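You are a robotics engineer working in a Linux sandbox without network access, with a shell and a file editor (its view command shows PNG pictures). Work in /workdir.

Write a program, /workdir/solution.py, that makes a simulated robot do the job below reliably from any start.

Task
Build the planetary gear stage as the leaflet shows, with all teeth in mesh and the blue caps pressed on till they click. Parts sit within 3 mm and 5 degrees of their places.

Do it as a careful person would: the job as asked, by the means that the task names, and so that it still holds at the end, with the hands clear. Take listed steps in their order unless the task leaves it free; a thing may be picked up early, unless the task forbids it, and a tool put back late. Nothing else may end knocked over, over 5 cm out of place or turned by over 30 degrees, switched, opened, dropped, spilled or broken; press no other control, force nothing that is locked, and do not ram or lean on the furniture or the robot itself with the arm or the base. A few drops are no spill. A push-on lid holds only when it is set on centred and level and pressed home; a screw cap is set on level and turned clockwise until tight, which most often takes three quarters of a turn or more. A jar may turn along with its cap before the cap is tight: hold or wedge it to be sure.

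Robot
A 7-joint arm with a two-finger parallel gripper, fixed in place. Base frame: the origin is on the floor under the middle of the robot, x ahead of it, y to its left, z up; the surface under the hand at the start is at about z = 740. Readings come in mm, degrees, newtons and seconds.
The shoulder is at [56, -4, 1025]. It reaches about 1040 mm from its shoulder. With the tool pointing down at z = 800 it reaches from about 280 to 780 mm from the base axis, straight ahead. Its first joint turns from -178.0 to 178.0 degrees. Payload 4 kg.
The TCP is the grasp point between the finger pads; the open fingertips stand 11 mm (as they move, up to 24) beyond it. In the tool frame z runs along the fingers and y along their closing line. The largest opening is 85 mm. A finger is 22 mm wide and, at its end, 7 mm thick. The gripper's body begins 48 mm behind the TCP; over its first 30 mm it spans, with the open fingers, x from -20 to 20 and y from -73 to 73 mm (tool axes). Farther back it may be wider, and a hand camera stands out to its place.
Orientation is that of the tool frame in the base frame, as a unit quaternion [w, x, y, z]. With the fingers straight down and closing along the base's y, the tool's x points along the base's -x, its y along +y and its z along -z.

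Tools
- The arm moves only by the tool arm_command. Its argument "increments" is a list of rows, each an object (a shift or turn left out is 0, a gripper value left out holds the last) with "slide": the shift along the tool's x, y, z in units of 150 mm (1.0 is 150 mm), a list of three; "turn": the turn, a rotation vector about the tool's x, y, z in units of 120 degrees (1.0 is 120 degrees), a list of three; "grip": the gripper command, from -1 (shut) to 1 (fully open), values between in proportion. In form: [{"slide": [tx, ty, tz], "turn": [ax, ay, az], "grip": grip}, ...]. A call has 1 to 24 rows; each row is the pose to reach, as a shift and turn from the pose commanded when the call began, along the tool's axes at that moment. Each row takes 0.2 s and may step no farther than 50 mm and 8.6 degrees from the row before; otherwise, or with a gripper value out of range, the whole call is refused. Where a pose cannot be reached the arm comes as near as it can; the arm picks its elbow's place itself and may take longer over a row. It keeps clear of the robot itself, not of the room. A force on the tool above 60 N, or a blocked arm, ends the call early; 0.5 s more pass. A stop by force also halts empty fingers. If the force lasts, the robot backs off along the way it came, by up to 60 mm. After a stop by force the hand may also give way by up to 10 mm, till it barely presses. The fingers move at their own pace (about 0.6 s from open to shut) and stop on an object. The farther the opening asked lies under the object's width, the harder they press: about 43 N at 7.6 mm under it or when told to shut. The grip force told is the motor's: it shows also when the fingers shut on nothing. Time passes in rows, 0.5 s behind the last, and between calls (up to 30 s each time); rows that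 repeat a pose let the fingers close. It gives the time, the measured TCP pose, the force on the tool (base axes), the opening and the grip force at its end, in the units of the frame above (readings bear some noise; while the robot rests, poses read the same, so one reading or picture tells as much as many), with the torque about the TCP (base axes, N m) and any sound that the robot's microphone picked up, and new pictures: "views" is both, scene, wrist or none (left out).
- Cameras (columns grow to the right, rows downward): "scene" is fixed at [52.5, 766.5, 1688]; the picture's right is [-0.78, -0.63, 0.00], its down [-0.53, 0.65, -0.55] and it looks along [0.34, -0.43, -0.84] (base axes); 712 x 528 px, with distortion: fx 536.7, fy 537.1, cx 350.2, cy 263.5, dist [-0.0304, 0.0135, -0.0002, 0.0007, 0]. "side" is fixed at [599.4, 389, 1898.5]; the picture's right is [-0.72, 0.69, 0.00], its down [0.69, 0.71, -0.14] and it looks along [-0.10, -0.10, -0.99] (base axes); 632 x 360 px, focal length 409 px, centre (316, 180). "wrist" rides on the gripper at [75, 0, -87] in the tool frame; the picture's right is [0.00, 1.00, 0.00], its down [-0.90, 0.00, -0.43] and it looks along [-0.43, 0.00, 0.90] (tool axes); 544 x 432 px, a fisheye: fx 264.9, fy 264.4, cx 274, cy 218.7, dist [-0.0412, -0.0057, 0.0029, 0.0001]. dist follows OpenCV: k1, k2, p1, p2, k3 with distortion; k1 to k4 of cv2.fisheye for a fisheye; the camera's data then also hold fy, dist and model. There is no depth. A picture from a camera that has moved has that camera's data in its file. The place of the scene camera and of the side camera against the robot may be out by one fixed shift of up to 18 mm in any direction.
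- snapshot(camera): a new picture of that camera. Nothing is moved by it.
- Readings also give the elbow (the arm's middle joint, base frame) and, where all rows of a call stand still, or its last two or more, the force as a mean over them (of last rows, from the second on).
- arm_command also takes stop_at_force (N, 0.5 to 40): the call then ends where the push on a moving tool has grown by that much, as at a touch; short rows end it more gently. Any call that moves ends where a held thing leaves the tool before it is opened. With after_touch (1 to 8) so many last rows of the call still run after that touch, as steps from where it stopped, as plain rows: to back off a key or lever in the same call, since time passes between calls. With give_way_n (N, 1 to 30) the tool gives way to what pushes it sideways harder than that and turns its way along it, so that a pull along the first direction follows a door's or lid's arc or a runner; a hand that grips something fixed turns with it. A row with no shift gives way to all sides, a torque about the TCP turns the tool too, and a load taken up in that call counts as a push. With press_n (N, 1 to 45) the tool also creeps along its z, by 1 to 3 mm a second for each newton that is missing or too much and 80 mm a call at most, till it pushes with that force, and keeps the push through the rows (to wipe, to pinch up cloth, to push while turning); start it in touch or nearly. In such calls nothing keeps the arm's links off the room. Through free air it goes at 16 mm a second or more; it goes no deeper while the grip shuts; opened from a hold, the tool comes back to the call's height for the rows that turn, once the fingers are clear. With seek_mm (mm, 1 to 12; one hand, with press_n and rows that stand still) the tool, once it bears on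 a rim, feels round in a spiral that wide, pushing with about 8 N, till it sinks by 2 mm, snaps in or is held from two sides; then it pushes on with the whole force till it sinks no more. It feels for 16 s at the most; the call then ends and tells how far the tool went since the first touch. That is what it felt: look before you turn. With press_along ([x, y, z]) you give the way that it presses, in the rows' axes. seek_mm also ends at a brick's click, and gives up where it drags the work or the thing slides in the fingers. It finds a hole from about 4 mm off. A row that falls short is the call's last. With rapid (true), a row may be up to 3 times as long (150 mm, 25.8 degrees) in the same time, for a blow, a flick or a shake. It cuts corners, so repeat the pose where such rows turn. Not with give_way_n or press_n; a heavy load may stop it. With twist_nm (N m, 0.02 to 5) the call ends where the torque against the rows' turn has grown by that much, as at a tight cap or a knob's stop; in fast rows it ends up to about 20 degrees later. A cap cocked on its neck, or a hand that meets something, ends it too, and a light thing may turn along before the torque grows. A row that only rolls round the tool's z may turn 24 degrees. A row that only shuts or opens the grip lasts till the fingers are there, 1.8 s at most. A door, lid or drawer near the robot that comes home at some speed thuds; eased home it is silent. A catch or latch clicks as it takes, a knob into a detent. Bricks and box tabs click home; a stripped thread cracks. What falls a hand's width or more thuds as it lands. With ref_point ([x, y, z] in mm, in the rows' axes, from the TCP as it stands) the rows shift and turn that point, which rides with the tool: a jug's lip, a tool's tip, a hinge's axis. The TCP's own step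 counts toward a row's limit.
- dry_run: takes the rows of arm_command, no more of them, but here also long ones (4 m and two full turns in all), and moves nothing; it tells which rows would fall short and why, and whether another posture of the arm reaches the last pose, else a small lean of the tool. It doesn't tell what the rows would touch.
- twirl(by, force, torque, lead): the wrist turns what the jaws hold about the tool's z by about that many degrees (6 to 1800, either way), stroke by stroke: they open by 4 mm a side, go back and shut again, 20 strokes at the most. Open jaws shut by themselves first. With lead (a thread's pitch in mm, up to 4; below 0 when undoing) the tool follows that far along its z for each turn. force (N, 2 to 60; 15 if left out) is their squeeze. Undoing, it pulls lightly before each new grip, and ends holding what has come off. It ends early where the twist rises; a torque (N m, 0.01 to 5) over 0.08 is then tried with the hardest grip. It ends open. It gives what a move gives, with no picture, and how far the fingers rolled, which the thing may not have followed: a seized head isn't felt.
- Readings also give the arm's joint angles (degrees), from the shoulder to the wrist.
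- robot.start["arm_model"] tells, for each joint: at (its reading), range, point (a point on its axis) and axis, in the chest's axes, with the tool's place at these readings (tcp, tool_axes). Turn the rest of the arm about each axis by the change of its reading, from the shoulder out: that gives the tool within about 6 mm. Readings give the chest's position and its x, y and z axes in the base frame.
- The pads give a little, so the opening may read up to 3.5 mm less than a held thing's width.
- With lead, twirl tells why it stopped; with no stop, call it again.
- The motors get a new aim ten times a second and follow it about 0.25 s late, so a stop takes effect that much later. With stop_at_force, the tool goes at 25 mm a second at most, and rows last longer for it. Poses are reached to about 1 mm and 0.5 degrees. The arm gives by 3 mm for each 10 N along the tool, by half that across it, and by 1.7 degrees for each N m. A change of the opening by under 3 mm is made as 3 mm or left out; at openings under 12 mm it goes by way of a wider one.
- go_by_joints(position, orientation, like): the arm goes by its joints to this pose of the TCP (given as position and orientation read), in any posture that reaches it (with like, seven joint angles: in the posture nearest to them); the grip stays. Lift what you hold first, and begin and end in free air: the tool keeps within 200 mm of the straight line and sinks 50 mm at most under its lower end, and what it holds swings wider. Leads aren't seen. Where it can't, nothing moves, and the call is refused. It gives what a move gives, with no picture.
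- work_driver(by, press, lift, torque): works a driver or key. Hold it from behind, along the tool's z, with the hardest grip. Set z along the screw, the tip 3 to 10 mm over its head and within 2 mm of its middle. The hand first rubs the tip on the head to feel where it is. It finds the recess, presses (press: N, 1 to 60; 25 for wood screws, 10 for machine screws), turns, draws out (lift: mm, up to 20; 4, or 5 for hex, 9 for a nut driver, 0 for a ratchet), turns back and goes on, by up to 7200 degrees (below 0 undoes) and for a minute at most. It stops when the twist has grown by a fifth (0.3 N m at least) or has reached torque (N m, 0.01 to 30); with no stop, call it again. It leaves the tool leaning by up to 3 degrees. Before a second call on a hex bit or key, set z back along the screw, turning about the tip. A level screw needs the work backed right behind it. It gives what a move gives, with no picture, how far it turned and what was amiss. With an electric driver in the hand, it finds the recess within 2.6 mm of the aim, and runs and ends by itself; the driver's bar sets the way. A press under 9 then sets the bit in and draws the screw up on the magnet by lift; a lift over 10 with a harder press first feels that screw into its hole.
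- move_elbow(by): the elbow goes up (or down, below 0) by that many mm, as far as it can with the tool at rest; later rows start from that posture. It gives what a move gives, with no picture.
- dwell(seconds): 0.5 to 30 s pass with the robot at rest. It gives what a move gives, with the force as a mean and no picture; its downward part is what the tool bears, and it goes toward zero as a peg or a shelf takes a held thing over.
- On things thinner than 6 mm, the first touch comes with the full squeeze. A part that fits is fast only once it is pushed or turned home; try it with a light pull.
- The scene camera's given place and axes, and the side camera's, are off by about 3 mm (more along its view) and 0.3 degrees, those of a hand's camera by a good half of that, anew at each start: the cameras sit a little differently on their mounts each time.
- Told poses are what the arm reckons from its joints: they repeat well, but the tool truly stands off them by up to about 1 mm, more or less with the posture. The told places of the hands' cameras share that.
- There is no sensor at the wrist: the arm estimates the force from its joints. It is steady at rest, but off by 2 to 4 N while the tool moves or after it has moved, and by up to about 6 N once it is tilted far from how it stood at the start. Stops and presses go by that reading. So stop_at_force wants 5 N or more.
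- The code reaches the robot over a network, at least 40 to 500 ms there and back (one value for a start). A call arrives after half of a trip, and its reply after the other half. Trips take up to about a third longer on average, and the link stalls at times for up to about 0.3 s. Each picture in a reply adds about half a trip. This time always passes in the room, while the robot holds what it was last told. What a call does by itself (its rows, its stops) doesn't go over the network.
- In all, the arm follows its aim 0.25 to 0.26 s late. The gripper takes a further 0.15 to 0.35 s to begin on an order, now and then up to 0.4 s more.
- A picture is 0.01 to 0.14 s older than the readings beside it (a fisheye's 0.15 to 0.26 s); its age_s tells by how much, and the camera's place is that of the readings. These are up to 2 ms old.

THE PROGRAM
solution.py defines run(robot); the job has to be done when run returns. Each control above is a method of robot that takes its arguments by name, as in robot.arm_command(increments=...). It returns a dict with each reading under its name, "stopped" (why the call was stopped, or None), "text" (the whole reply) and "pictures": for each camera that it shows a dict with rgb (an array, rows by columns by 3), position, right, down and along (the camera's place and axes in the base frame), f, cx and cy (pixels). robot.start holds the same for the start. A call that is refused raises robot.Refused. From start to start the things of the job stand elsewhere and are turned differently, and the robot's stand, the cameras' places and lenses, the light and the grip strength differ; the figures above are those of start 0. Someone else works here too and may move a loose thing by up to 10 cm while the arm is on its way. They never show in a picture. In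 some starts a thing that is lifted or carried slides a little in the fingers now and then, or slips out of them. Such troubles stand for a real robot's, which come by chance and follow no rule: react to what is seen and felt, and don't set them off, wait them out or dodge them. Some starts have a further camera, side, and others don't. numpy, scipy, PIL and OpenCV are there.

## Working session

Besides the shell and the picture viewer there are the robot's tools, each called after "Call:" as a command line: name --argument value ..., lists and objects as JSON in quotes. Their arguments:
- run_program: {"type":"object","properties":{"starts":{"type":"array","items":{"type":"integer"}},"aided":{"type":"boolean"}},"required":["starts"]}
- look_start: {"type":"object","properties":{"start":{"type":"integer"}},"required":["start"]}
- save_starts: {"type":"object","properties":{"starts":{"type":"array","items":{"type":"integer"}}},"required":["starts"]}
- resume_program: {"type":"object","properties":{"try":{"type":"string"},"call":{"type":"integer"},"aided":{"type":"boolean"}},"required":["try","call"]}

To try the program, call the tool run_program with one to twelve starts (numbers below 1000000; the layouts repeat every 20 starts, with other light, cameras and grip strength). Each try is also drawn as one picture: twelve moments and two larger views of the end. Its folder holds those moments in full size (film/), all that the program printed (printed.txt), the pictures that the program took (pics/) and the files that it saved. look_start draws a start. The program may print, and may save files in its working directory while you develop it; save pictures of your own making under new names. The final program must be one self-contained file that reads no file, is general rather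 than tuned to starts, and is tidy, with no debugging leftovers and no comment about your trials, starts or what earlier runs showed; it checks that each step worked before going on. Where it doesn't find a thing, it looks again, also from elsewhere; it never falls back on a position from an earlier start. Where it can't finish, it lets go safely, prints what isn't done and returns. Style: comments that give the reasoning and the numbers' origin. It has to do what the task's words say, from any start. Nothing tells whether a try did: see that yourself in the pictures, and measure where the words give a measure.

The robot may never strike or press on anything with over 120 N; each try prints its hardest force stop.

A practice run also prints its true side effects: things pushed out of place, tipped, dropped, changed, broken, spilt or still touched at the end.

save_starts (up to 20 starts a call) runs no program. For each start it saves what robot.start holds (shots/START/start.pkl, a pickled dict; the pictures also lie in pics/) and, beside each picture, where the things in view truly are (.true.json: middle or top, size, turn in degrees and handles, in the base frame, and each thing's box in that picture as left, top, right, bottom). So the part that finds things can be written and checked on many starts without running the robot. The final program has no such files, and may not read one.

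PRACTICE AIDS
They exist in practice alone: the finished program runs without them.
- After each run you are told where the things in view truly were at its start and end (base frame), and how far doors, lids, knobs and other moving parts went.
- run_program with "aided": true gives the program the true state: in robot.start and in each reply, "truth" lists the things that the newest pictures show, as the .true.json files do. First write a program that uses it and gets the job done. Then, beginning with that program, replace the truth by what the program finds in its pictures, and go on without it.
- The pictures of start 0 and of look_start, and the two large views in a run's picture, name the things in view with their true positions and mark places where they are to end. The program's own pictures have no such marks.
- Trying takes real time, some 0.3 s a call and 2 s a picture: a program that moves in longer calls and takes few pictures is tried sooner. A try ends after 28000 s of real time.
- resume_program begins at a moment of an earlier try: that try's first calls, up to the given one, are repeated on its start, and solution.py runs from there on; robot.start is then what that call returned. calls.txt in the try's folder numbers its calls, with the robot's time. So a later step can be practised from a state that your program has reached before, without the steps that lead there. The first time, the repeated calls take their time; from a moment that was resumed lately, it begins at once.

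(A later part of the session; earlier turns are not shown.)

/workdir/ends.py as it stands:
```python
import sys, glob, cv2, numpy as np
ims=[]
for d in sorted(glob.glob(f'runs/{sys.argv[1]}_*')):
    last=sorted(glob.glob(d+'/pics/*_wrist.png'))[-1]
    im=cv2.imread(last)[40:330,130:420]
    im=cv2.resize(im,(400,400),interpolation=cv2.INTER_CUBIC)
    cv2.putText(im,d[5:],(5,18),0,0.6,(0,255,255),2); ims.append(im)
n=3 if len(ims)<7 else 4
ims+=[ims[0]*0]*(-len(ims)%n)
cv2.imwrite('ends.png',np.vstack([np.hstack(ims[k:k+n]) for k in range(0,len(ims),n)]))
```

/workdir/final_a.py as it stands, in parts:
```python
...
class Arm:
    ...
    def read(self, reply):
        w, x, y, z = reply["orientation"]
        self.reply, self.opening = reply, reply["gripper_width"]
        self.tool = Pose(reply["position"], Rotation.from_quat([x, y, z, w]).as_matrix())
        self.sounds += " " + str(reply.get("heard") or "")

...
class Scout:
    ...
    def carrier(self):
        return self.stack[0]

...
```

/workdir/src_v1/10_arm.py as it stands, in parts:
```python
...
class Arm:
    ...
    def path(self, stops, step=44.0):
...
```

View /workdir/ends.png

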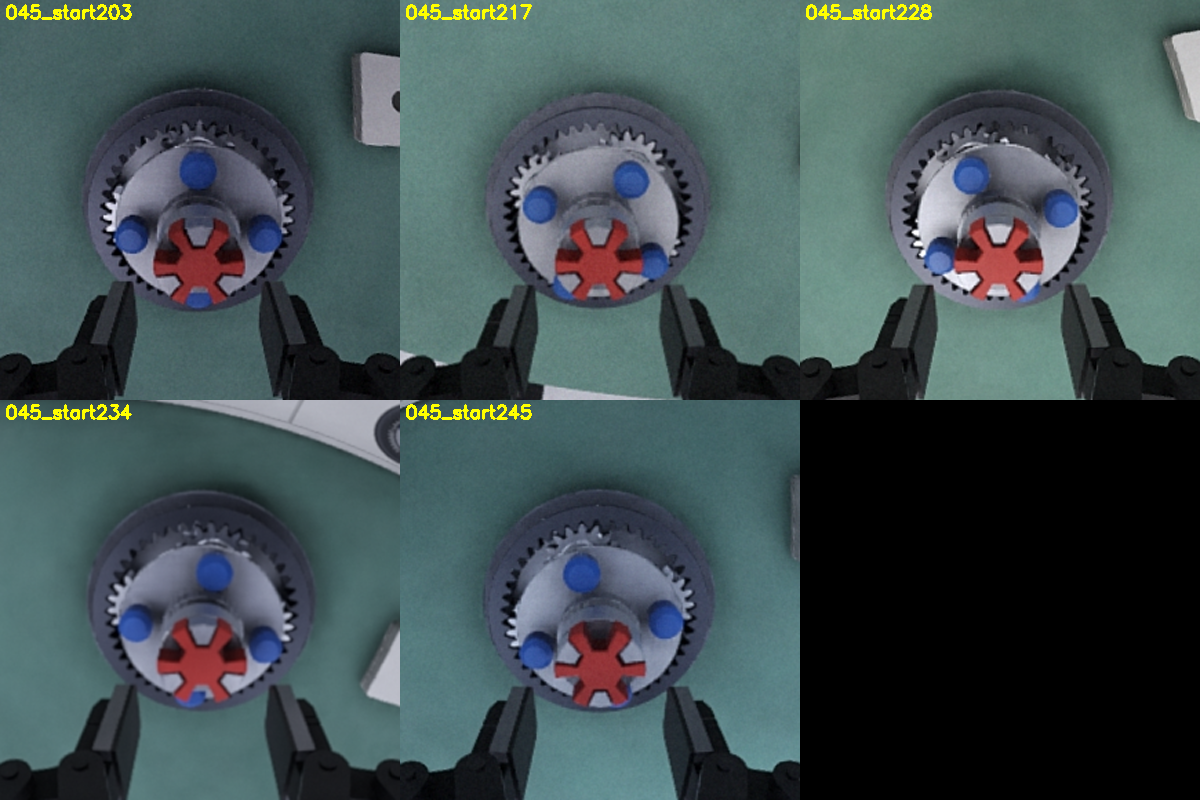

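View /workdir/runs/045_start203/film.png

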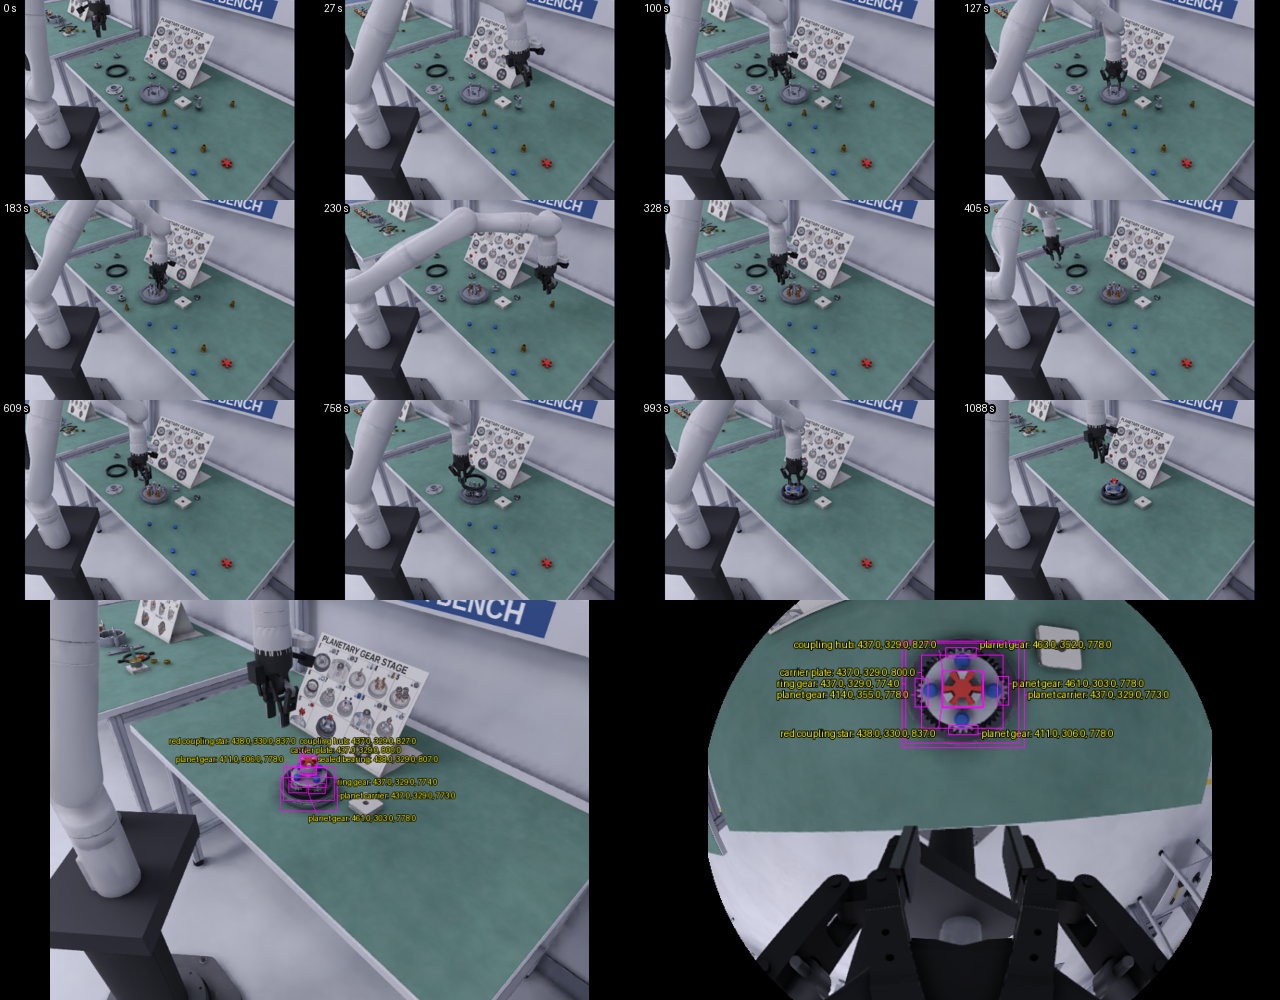

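Call:
run_program --starts '[266,271,292,315,336,349,360,381]' --aided false

```text
start 266: the program ran to its end; ended at 1064 s after 366 calls; force stops 0; side effects: none; picture: runs/046_start266/film.png
truly, at the start (base frame, mm): planet carrier middle [350.0, 504.0, 773.0], turned 49.0 degrees; sealed bearing middle [544.0, 186.0, 745.0], turned -90.0 degrees; sealed bearing middle [441.0, 597.0, 745.0], turned 8.0 degrees; sun gear middle [614.0, 436.0, 778.0], turned 136.0 degrees; bronze planet bush middle [409.0, 204.0, 755.0], turned 105.0 degrees; planet gear middle [197.0, 418.0, 752.0], turned 82.0 degrees; bronze planet bush middle [327.0, 372.0, 755.0], turned 132.0 degrees; planet gear middle [69.0, 778.0, 752.0], turned -51.0 degrees; bronze planet bush middle [714.0, 427.0, 755.0], turned 108.0 degrees; planet gear middle [-102.0, 757.0, 752.0], turned 25.0 degrees; bronze planet bush middle [251.0, 353.0, 755.0], turned -111.0 degrees; planet gear middle [35.0, 697.0, 752.0], turned -107.0 degrees; ring gear middle [227.0, 711.0, 748.0], turned -22.0 degrees; carrier plate middle [114.0, 591.0, 749.0], turned 61.0 degrees; coupling hub middle [317.0, 294.0, 754.0], turned -42.0 degrees; red coupling star middle [452.0, 314.0, 746.0], turned -53.0 degrees
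truly, at the end (base frame, mm): planet carrier middle [351.0, 505.0, 773.0], turned 49.0 degrees; sealed bearing middle [351.0, 504.0, 807.0], turned -18.0 degrees; sealed bearing middle [351.0, 504.0, 759.0], turned 46.0 degrees; sun gear middle [351.0, 504.0, 792.0], turned -160.0 degrees; bronze planet bush middle [324.0, 528.0, 775.0], turned -144.0 degrees; planet gear middle [377.0, 482.0, 778.0], turned -41.0 degrees; bronze planet bush middle [377.0, 482.0, 775.0], turned 30.0 degrees; planet gear middle [324.0, 527.0, 778.0], turned 6.0 degrees; bronze planet bush middle [328.0, 478.0, 775.0], turned -65.0 degrees; planet gear middle [328.0, 478.0, 778.0], turned 116.0 degrees; bronze planet bush middle [374.0, 531.0, 775.0], turned -122.0 degrees; planet gear middle [373.0, 531.0, 778.0], turned -152.0 degrees; ring gear middle [350.0, 504.0, 774.0], turned -24.0 degrees; carrier plate middle [350.0, 505.0, 800.0], turned 49.0 degrees; coupling hub middle [351.0, 505.0, 827.0], turned 4.0 degrees; red coupling star middle [351.0, 505.0, 837.0], turned -56.0 degrees
  the bearing is not where it was
The gear stage is built.

start 271: the program ran to its end; ended at 1150 s after 406 calls; force stops 0; side effects: none; picture: runs/046_start271/film.png
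truly, at the start (base frame, mm): planet carrier middle [488.0, 307.0, 773.0], turned 147.0 degrees; sealed bearing middle [433.0, 178.0, 745.0], turned -8.0 degrees; sealed bearing middle [609.0, 378.0, 745.0], turned 67.0 degrees; sun gear middle [526.0, 109.0, 778.0], turned -5.0 degrees; bronze planet bush middle [595.0, 191.0, 755.0], turned -49.0 degrees; planet gear middle [251.0, 493.0, 752.0], turned 114.0 degrees; bronze planet bush middle [840.0, 64.0, 755.0], turned -14.0 degrees; planet gear middle [333.0, 429.0, 752.0], turned -15.0 degrees; bronze planet bush middle [381.0, 234.0, 755.0], turned 43.0 degrees; planet gear middle [319.0, 597.0, 752.0], turned 174.0 degrees; bronze planet bush middle [749.0, 81.0, 755.0], turned -82.0 degrees; planet gear middle [218.0, 707.0, 752.0], turned -172.0 degrees; ring gear middle [413.0, 518.0, 748.0], turned -44.0 degrees; carrier plate middle [269.0, 334.0, 749.0], turned -151.0 degrees; coupling hub middle [564.0, 473.0, 754.0], turned -134.0 degrees; red coupling star middle [727.0, 181.0, 746.0], turned 24.0 degrees
truly, at the end (base frame, mm): planet carrier middle [488.0, 307.0, 773.0], turned 147.0 degrees; sealed bearing middle [488.0, 307.0, 759.0], turned -22.0 degrees; sealed bearing middle [489.0, 307.0, 807.0], turned 44.0 degrees; sun gear middle [488.0, 307.0, 792.0], turned -4.0 degrees; bronze planet bush middle [507.0, 336.0, 775.0], turned -13.0 degrees; planet gear middle [508.0, 336.0, 778.0], turned 102.0 degrees; bronze planet bush middle [469.0, 278.0, 775.0], turned 177.0 degrees; planet gear middle [517.0, 288.0, 778.0], turned -102.0 degrees; bronze planet bush middle [517.0, 288.0, 775.0], turned -27.0 degrees; planet gear middle [459.0, 327.0, 778.0], turned -101.0 degrees;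 bronze planet bush middle [459.0, 326.0, 775.0], turned 56.0 degrees; planet gear middle [469.0, 278.0, 778.0], turned -33.0 degrees; ring gear middle [489.0, 307.0, 774.0], turned -83.0 degrees; carrier plate middle [489.0, 307.0, 800.0], turned 147.0 degrees; coupling hub middle [489.0, 307.0, 827.0], turned -165.0 degrees; red coupling star middle [489.0, 307.0, 837.0], turned 15.0 degrees
  the bush is not where it was
  the part slipped
  the part slipped
The gear stage is built.

start 292: the program ran to its end; ended at 1002 s after 381 calls; force stops 0; side effects: none; picture: runs/046_start292/film.png
truly, at the start (base frame, mm): planet carrier middle [503.0, 375.0, 773.0], turned -46.0 degrees; sealed bearing middle [878.0, 35.0, 745.0], turned -147.0 degrees; sealed bearing middle [575.0, 531.0, 745.0], turned 119.0 degrees; sun gear middle [636.0, 177.0, 778.0], turned -171.0 degrees; bronze planet bush middle [475.0, 161.0, 755.0], turned -95.0 degrees; planet gear middle [440.0, 731.0, 752.0], turned -73.0 degrees; bronze planet bush middle [701.0, 74.0, 755.0], turned -88.0 degrees; planet gear middle [122.0, 487.0, 752.0], turned -12.0 degrees; bronze planet bush middle [760.0, 83.0, 755.0], turned 27.0 degrees; planet gear middle [249.0, 563.0, 752.0], turned 46.0 degrees; bronze planet bush middle [410.0, 159.0, 755.0], turned -48.0 degrees; planet gear middle [214.0, 503.0, 752.0], turned -64.0 degrees; ring gear middle [400.0, 549.0, 748.0], turned -122.0 degrees; carrier plate middle [277.0, 372.0, 749.0], turned 21.0 degrees; coupling hub middle [361.0, 294.0, 754.0], turned 77.0 degrees; red coupling star middle [546.0, 170.0, 746.0], turned 42.0 degrees
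truly, at the end (base frame, mm): planet carrier middle [503.0, 375.0, 773.0], turned -46.0 degrees; sealed bearing middle [503.0, 375.0, 807.0], turned -149.0 degrees; sealed bearing middle [503.0, 375.0, 759.0], turned 72.0 degrees; sun gear middle [503.0, 376.0, 792.0], turned 166.0 degrees; bronze planet bush middle [528.0, 400.0, 775.0], turned -68.0 degrees; planet gear middle [478.0, 351.0, 778.0], turned 133.0 degrees; bronze planet bush middle [478.0, 351.0, 775.0], turned 150.0 degrees; planet gear middle [527.0, 350.0, 778.0], turned -138.0 degrees; bronze planet bush middle [528.0, 350.0, 775.0], turned -74.0 degrees; planet gear middle [479.0, 401.0, 778.0], turned 154.0 degrees; bronze planet bush middle [479.0, 401.0, 775.0], turned 43.0 degrees; planet gear middle [529.0, 399.0, 778.0], turned -94.0 degrees; ring gear middle [504.0, 375.0, 774.0], turned -178.0 degrees; carrier plate middle [504.0, 375.0, 800.0], turned -46.0 degrees; coupling hub middle [503.0, 375.0, 827.0], turned 32.0 degrees; red coupling star middle [504.0, 376.0, 837.0], turned 32.0 degrees
  the part slipped
  the part slipped
The gear stage is built.

start 315: the program ran to its end; ended at 1108 s after 373 calls; force stops 0; side effects: none; picture: runs/046_start315/film.png
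truly, at the start (base frame, mm): planet carrier middle [580.0, 163.0, 773.0], turned -3.0 degrees; sealed bearing middle [466.0, -113.0, 745.0], turned -170.0 degrees; sealed bearing middle [377.0, -185.0, 745.0], turned 165.0 degrees; sun gear middle [591.0, -163.0, 778.0], turned 60.0 degrees; bronze planet bush middle [670.0, -196.0, 755.0], turned -171.0 degrees; planet gear middle [417.0, 212.0, 752.0], turned 85.0 degrees; bronze planet bush middle [773.0, -131.0, 755.0], turned -64.0 degrees; planet gear middle [372.0, 420.0, 752.0], turned 109.0 degrees; bronze planet bush middle [438.0, -316.0, 755.0], turned 1.0 degrees; planet gear middle [511.0, 540.0, 752.0], turned 32.0 degrees; bronze planet bush middle [469.0, 2.0, 755.0], turned -106.0 degrees; planet gear middle [684.0, 606.0, 752.0], turned 85.0 degrees; ring gear middle [609.0, 402.0, 748.0], turned -39.0 degrees; carrier plate middle [430.0, 312.0, 749.0], turned 173.0 degrees; coupling hub middle [410.0, 135.0, 754.0], turned -143.0 degrees; red coupling star middle [528.0, 15.0, 746.0], turned 37.0 degrees
truly, at the end (base frame, mm): planet carrier middle [581.0, 163.0, 773.0], turned -3.0 degrees; sealed bearing middle [580.0, 163.0, 759.0], turned -112.0 degrees; sealed bearing middle [581.0, 163.0, 807.0], turned -124.0 degrees; sun gear middle [581.0, 163.0, 792.0], turned 117.0 degrees; bronze planet bush middle [546.0, 165.0, 775.0], turned 23.0 degrees; planet gear middle [616.0, 161.0, 778.0], turned 40.0 degrees; bronze planet bush middle [583.0, 197.0, 775.0], turned 36.0 degrees; planet gear middle [583.0, 198.0, 778.0], turned 152.0 degrees; bronze planet bush middle [579.0, 128.0, 775.0], turned -48.0 degrees; planet gear middle [546.0, 165.0, 778.0], turned 154.0 degrees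; bronze planet bush middle [616.0, 161.0, 775.0], turned -111.0 degrees; planet gear middle [579.0, 128.0, 778.0], turned -48.0 degrees; ring gear middle [581.0, 163.0, 774.0], turned -28.0 degrees; carrier plate middle [581.0, 163.0, 800.0], turned 176.0 degrees; coupling hub middle [581.0, 163.0, 827.0], turned -123.0 degrees; red coupling star middle [582.0, 163.0, 837.0], turned 56.0 degrees
  the part slipped
  the part slipped
The gear stage is built.

start 336: the program ran to its end; ended at 1275 s after 435 calls; force stops 0; side effects: none; picture: runs/046_start336/film.png
truly, at the start (base frame, mm): planet carrier middle [597.0, 220.0, 773.0], turned -36.0 degrees; sealed bearing middle [743.0, 9.0, 745.0], turned 96.0 degrees; sealed bearing middle [462.0, 39.0, 745.0], turned -167.0 degrees; sun gear middle [498.0, 91.0, 778.0], turned -58.0 degrees; bronze planet bush middle [414.0, 107.0, 755.0], turned -82.0 degrees; planet gear middle [265.0, 314.0, 752.0], turned -12.0 degrees; bronze planet bush middle [536.0, 42.0, 755.0], turned -149.0 degrees; planet gear middle [470.0, 156.0, 752.0], turned 50.0 degrees; bronze planet bush middle [744.0, -96.0, 755.0], turned -171.0 degrees; planet gear middle [273.0, 434.0, 752.0], turned -158.0 degrees; bronze planet bush middle [572.0, -61.0, 755.0], turned 132.0 degrees; planet gear middle [348.0, 477.0, 752.0], turned 99.0 degrees; ring gear middle [437.0, 363.0, 748.0], turned 123.0 degrees; carrier plate middle [342.0, 241.0, 749.0], turned 158.0 degrees; coupling hub middle [651.0, -92.0, 754.0], turned 39.0 degrees; red coupling star middle [880.0, -52.0, 746.0], turned 108.0 degrees
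truly, at the end (base frame, mm): planet carrier middle [597.0, 220.0, 773.0], turned -36.0 degrees; sealed bearing middle [597.0, 220.0, 807.0], turned 105.0 degrees; sealed bearing middle [597.0, 220.0, 759.0], turned 168.0 degrees; sun gear middle [597.0, 220.0, 792.0], turned -72.0 degrees; bronze planet bush middle [617.0, 249.0, 775.0], turned -38.0 degrees; planet gear middle [617.0, 249.0, 778.0], turned -6.0 degrees; bronze planet bush middle [625.0, 200.0, 775.0], turned 176.0 degrees; planet gear middle [626.0, 200.0, 778.0], turned -6.0 degrees; bronze planet bush middle [577.0, 192.0, 775.0], turned 76.0 degrees; planet gear middle [577.0, 192.0, 778.0], turned 15.0 degrees; bronze planet bush middle [569.0, 241.0, 775.0], turned -80.0 degrees; planet gear middle [569.0, 240.0, 778.0], turned -166.0 degrees; ring gear middle [597.0, 221.0, 774.0], turned 73.0 degrees; carrier plate middle [597.0, 220.0, 800.0], turned 144.0 degrees; coupling hub middle [597.0, 220.0, 827.0], turned 56.0 degrees; red coupling star middle [597.0, 220.0, 837.0], turned 117.0 degrees
  the part slipped
  the part slipped
  the ring has slid in the fingers
  the part slipped
  the part slipped
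The gear stage is built.

start 349: the program ran to its end; ended at 983 s after 371 calls; force stops 0; side effects: none; picture: runs/046_start349/film.png
truly, at the start (base frame, mm): planet carrier middle [438.0, 269.0, 773.0], turned 86.0 degrees; sealed bearing middle [519.0, 405.0, 745.0], turned 88.0 degrees; sealed bearing middle [886.0, 104.0, 745.0], turned -152.0 degrees; sun gear middle [711.0, 320.0, 778.0], turned -28.0 degrees; bronze planet bush middle [615.0, 286.0, 755.0], turned -158.0 degrees; planet gear middle [235.0, 393.0, 752.0], turned 164.0 degrees; bronze planet bush middle [629.0, 170.0, 755.0], turned 1.0 degrees; planet gear middle [555.0, 490.0, 752.0], turned 1.0 degrees; bronze planet bush middle [542.0, 169.0, 755.0], turned 43.0 degrees; planet gear middle [286.0, 478.0, 752.0], turned -38.0 degrees; bronze planet bush middle [579.0, 428.0, 755.0], turned 40.0 degrees; planet gear middle [314.0, 586.0, 752.0], turned 37.0 degrees; ring gear middle [427.0, 536.0, 748.0], turned -48.0 degrees; carrier plate middle [137.0, 539.0, 749.0], turned -85.0 degrees; coupling hub middle [696.0, 137.0, 754.0], turned 67.0 degrees; red coupling star middle [777.0, -14.0, 746.0], turned 146.0 degrees
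truly, at the end (base frame, mm): planet carrier middle [438.0, 270.0, 773.0], turned 86.0 degrees; sealed bearing middle [438.0, 269.0, 759.0], turned 86.0 degrees; sealed bearing middle [438.0, 270.0, 807.0], turned -119.0 degrees; sun gear middle [438.0, 269.0, 792.0], turned -7.0 degrees; bronze planet bush middle [440.0, 304.0, 775.0], turned -102.0 degrees; planet gear middle [473.0, 268.0, 778.0], turned 91.0 degrees; bronze planet bush middle [436.0, 235.0, 775.0], turned -109.0 degrees; planet gear middle [440.0, 305.0, 778.0], turned 45.0 degrees; bronze planet bush middle [473.0, 267.0, 775.0], turned 18.0 degrees; planet gear middle [403.0, 272.0, 778.0], turned 65.0 degrees; bronze planet bush middle [403.0, 272.0, 775.0], turned 172.0 degrees; planet gear middle [436.0, 235.0, 778.0], turned -136.0 degrees; ring gear middle [438.0, 270.0, 774.0], turned -68.0 degrees; carrier plate middle [438.0, 270.0, 800.0], turned -94.0 degrees; coupling hub middle [438.0, 269.0, 827.0], turned 89.0 degrees; red coupling star middle [438.0, 270.0, 837.0], turned 149.0 degrees
The gear stage is built.

start 360: the program ran to its end; ended at 900 s after 345 calls; force stops 0; side effects: none; picture: runs/046_start360/film.png
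truly, at the start (base frame, mm): planet carrier middle [510.0, 282.0, 773.0], turned -91.0 degrees; sealed bearing middle [395.0, 72.0, 745.0], turned -26.0 degrees; sealed bearing middle [319.0, -100.0, 745.0], turned 21.0 degrees; sun gear middle [631.0, 360.0, 778.0], turned -118.0 degrees; bronze planet bush middle [531.0, -163.0, 755.0], turned 169.0 degrees; planet gear middle [429.0, 651.0, 752.0], turned -130.0 degrees; bronze planet bush middle [444.0, -76.0, 755.0], turned 174.0 degrees; planet gear middle [393.0, 491.0, 752.0], turned 35.0 degrees; bronze planet bush middle [400.0, 221.0, 755.0], turned 124.0 degrees; planet gear middle [674.0, 586.0, 752.0], turned 125.0 degrees; bronze planet bush middle [385.0, 270.0, 755.0], turned 151.0 degrees; planet gear middle [444.0, 789.0, 752.0], turned -64.0 degrees; ring gear middle [537.0, 481.0, 748.0], turned -73.0 degrees; carrier plate middle [355.0, 367.0, 749.0], turned -18.0 degrees; coupling hub middle [632.0, 164.0, 754.0], turned -168.0 degrees; red coupling star middle [332.0, 18.0, 746.0], turned -100.0 degrees
truly, at the end (base frame, mm): planet carrier middle [510.0, 282.0, 773.0], turned -91.0 degrees; sealed bearing middle [510.0, 282.0, 759.0], turned 5.0 degrees; sealed bearing middle [510.0, 282.0, 807.0], turned 88.0 degrees; sun gear middle [510.0, 282.0, 792.0], turned -111.0 degrees; bronze planet bush middle [509.0, 247.0, 775.0], turned 94.0 degrees; planet gear middle [475.0, 282.0, 778.0], turned -7.0 degrees; bronze planet bush middle [475.0, 282.0, 775.0], turned 3.0 degrees; planet gear middle [545.0, 281.0, 778.0], turned -10.0 degrees; bronze planet bush middle [511.0, 317.0, 775.0], turned 176.0 degrees; planet gear middle [511.0, 316.0, 778.0], turned 172.0 degrees;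 bronze planet bush middle [545.0, 281.0, 775.0], turned 110.0 degrees; planet gear middle [509.0, 247.0, 778.0], turned 148.0 degrees; ring gear middle [509.0, 281.0, 774.0], turned -70.0 degrees; carrier plate middle [510.0, 282.0, 800.0], turned -1.0 degrees; coupling hub middle [510.0, 282.0, 827.0], turned -140.0 degrees; red coupling star middle [510.0, 283.0, 837.0], turned -81.0 degrees
The gear stage is built.

start 381: the program ran to its end; ended at 1028 s after 369 calls; force stops 0; side effects: none; picture: runs/046_start381/film.png
truly, at the start (base frame, mm): planet carrier middle [510.0, 369.0, 773.0], turned -45.0 degrees; sealed bearing middle [526.0, 94.0, 745.0], turned 92.0 degrees; sealed bearing middle [668.0, 382.0, 745.0], turned -143.0 degrees; sun gear middle [428.0, 185.0, 778.0], turned -23.0 degrees; bronze planet bush middle [640.0, 343.0, 755.0], turned -36.0 degrees; planet gear middle [216.0, 503.0, 752.0], turned 95.0 degrees; bronze planet bush middle [640.0, -1.0, 755.0], turned 35.0 degrees; planet gear middle [289.0, 690.0, 752.0], turned 155.0 degrees; bronze planet bush middle [606.0, 231.0, 755.0], turned 99.0 degrees; planet gear middle [141.0, 543.0, 752.0], turned -113.0 degrees; bronze planet bush middle [507.0, 200.0, 755.0], turned -179.0 degrees; planet gear middle [257.0, 345.0, 752.0], turned -170.0 degrees; ring gear middle [377.0, 547.0, 748.0], turned 14.0 degrees; carrier plate middle [364.0, 286.0, 749.0], turned 132.0 degrees; coupling hub middle [859.0, -4.0, 754.0], turned 158.0 degrees; red coupling star middle [855.0, 150.0, 746.0], turned -70.0 degrees
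truly, at the end (base frame, mm): planet carrier middle [511.0, 369.0, 773.0], turned -45.0 degrees; sealed bearing middle [511.0, 369.0, 807.0], turned 79.0 degrees; sealed bearing middle [511.0, 369.0, 759.0], turned -174.0 degrees; sun gear middle [511.0, 369.0, 792.0], turned -47.0 degrees; bronze planet bush middle [535.0, 345.0, 775.0], turned -173.0 degrees; planet gear middle [535.0, 394.0, 778.0], turned 68.0 degrees; bronze planet bush middle [486.0, 345.0, 775.0], turned -80.0 degrees; planet gear middle [487.0, 394.0, 778.0], turned -157.0 degrees; bronze planet bush middle [536.0, 394.0, 775.0], turned 119.0 degrees; planet gear middle [486.0, 344.0, 778.0], turned 70.0 degrees; bronze planet bush middle [486.0, 394.0, 775.0], turned -69.0 degrees; planet gear middle [536.0, 345.0, 778.0], turned 92.0 degrees; ring gear middle [512.0, 369.0, 774.0], turned -53.0 degrees; carrier plate middle [510.0, 370.0, 800.0], turned 45.0 degrees; coupling hub middle [511.0, 369.0, 827.0], turned 158.0 degrees; red coupling star middle [511.0, 370.0, 837.0], turned -21.0 degrees
The gear stage is built.
```

```bash
cd /workdir && python3 ends.py 046 && cat > mesh.py <<'EOF'
import numpy as np
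wrap=lambda a,p:(a+p/2)%p-p/2
# start: carrier(x,y,yaw), sun yaw, planets (x,y,yaw), ring yaw, plate yaw, hub yaw, star yaw
E={203:((437,329,-49),125,[(411,306,113),(463,352,-87),(414,355,2),(461,303,46)],-30,41,41,-79),
217:((468,338,118),-1,[(453,370,-156),(500,355,-88),(437,323,48),(484,308,-41)],-23,-62,-63,-3),
228:((430,376,137),-13,[(405,400,137),(455,352,157),(454,402,-44),(406,351,-1)],62,47,-98,82),
234:((529,330,-38),-11,[(501,352,-170),(550,358,9),(556,310,-59),(508,303,145)],-78,142,-58,3),
245:((606,206,-170),160,[(601,240,164),(641,212,98),(572,201,120),(612,171,-104)],25,-81,-65,-5),
266:((351,505,49),-160,[(377,482,-41),(324,527,6),(328,478,116),(373,531,-152)],-24,49,4,-56),
271:((488,307,147),-4,[(508,336,102),(517,288,-102),(459,327,-101),(469,278,-33)],-83,147,-165,15),
292:((503,375,-46),166,[(478,351,133),(527,350,-138),(479,401,154),(529,399,-94)],-178,-46,32,32),
315:((581,163,-3),117,[(616,161,40),(583,198,152),(546,165,154),(579,128,-48)],-28,176,-123,56),
336:((597,220,-36),-72,[(617,249,-6),(626,200,-6),(577,192,15),(569,240,-166)],73,144,56,117),
349:((438,270,86),-7,[(473,268,91),(440,305,45),(403,272,65),(436,235,-136)],-68,-94,89,149),
360:((510,282,-91),-111,[(475,282,-7),(545,281,-10),(511,316,172),(509,247,148)],-70,-1,-140,-81),
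381:((511,369,-45),-47,[(535,394,68),(487,394,-157),(486,344,70),(536,345,92)],-53,45,158,-21)}
exec(open('more.py').read()) if __import__('os').path.exists('more.py') else None
for s,(c,sun,pl,ring,plate,hub,star) in E.items():
    a=[];b=[];d=[]
    for x,y,yaw in pl:
        ang=c[2]+90*round((np.degrees(np.arctan2(y-c[1],x-c[0]))-c[2])/90)
        d.append(np.hypot(x-c[0]-35*np.cos(np.radians(ang)),y-c[1]-35*np.sin(np.radians(ang))))
        a.append(wrap((yaw-ang-180)*16+(sun-ang)*12,360)/360); b.append(wrap((ring-ang)*44-(yaw-ang)*16,360)/360)
    print(s,'sun/planet phase',np.round(a,2),'planet/ring',np.round(b,2),'off %.1f mm'%max(d),'plate',wrap(plate-c[2],90),'star',wrap(star-hub,60))
EOF
python3 mesh.py
```

```text
203 sun/planet phase [0.   0.11 0.07 0.02] planet/ring [0.12 0.01 0.06 0.1 ] off 1.1 mm plate 0.0 star 0.0
217 sun/planet phase [-0.14 -0.12 -0.08 -0.03] planet/ring [-0.06 -0.08 -0.12 -0.17] off 1.8 mm plate 0.0 star 0.0
228 sun/planet phase [ 0.   -0.11 -0.04 -0.13] planet/ring [-0.17 -0.06 -0.12 -0.03] off 0.6 mm plate 0.0 star 0.0
234 sun/planet phase [ 0.03 -0.01 -0.03  0.03] planet/ring [-0.02  0.02  0.04 -0.02] off 1.7 mm plate 0.0 star 1.0
245 sun/planet phase [-0.16 -0.09 -0.11 -0.07] planet/ring [-0.01 -0.08 -0.06 -0.1 ] off 1.2 mm plate -1.0 star 0.0
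266 sun/planet phase [0.03 0.12 0.01 0.1 ] planet/ring [ 0.08 -0.01  0.1   0.01] off 1.1 mm plate 0.0 star 0.0
271 sun/planet phase [-0.03 -0.1  -0.06 -0.03] planet/ring [-0.11 -0.04 -0.09 -0.11] off 1.0 mm plate 0.0 star 0.0
292 sun/planet phase [ 0.02 -0.02 -0.04 -0.07] planet/ring [-0.09 -0.04 -0.02  0.  ] off 0.9 mm plate 0.0 star 0.0
315 sun/planet phase [-0.09 -0.11 -0.02  0.  ] planet/ring [ 0.03  0.06 -0.03 -0.06] off 0.2 mm plate -1.0 star -1.0
336 sun/planet phase [0.13 0.13 0.07 0.02] planet/ring [-0.01 -0.01  0.06  0.1 ] off 0.9 mm plate 0.0 star 1.0
349 sun/planet phase [ 0.12  0.08 -0.03  0.03] planet/ring [-0.04  0.    0.11  0.04] off 0.4 mm plate 0.0 star 0.0
360 sun/planet phase [ 0.07 -0.07  0.02 -0.04] planet/ring [-0.17 -0.03 -0.12 -0.06] off 1.1 mm plate 0.0 star -1.0
381 sun/planet phase [-0.04 -0.04  0.04  0.02] planet/ring [ 0.    0.   -0.09 -0.07] off 0.8 mm plate 0.0 star 1.0
```

View /workdir/ends.png

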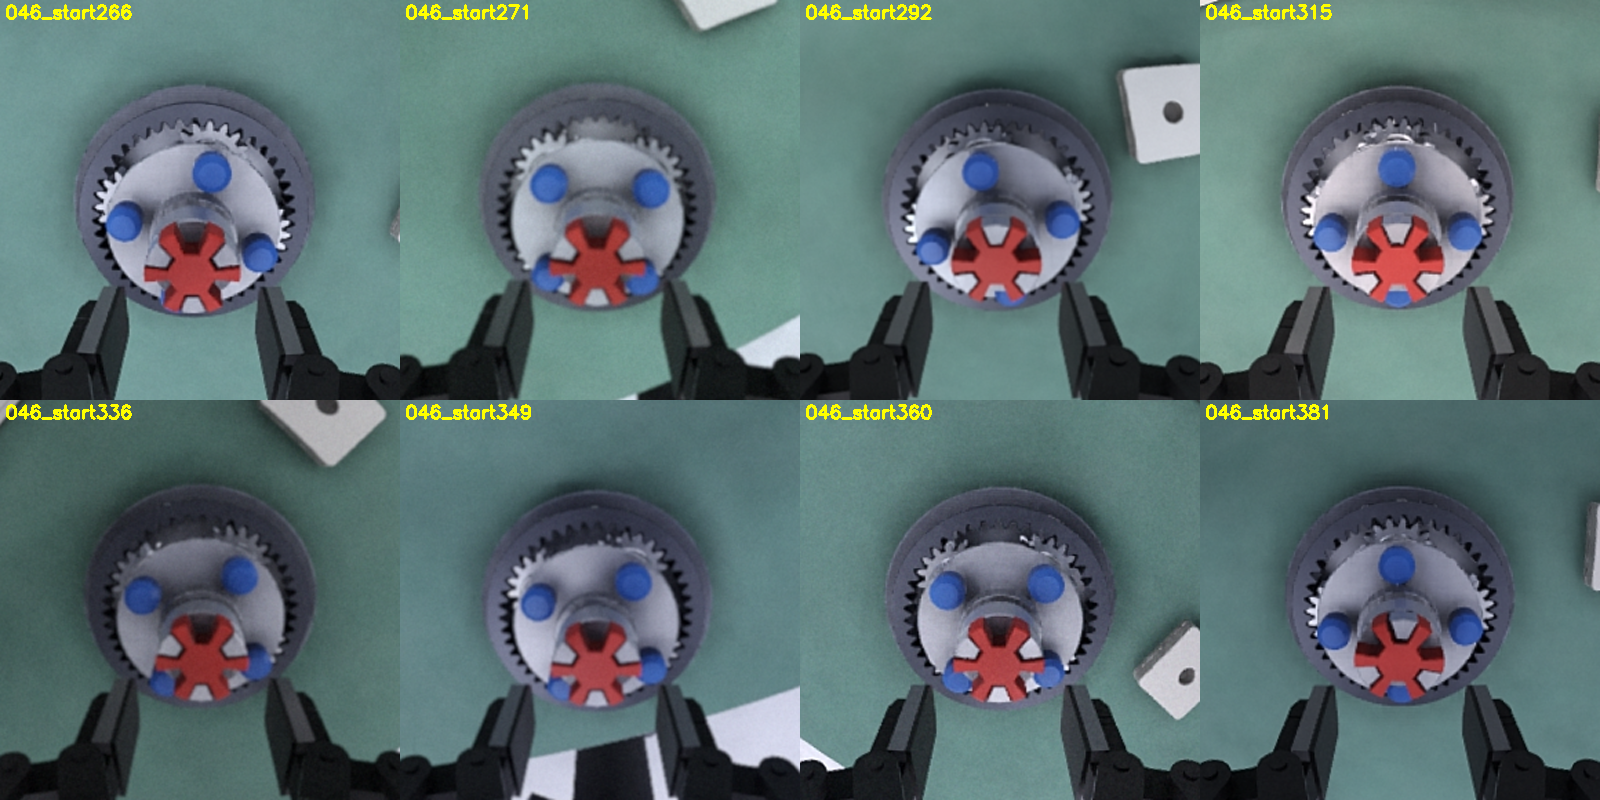

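```bash
cd /workdir && cat > tops.py <<'EOF'
import sys, glob, cv2, numpy as np
ims=[]
for d in sorted(sum((glob.glob(f'runs/{a}*') for a in sys.argv[1:]),[])):
    im=cv2.imread(d+'/film.png')[600:1000,700:1220].copy()
    cv2.putText(im,d[5:],(5,390),0,0.6,(0,255,255),2); ims.append(im)
n=min(3,len(ims)); ims+=[ims[0]*0]*(-len(ims)%n)
cv2.imwrite('tops.png',np.vstack([np.hstack(ims[k:k+n]) for k in range(0,len(ims),n)]))
EOF
python3 tops.py 046_start266 045_start245 046_start292; cmp solution.py final_a.py && echo same
```

```text
same
```

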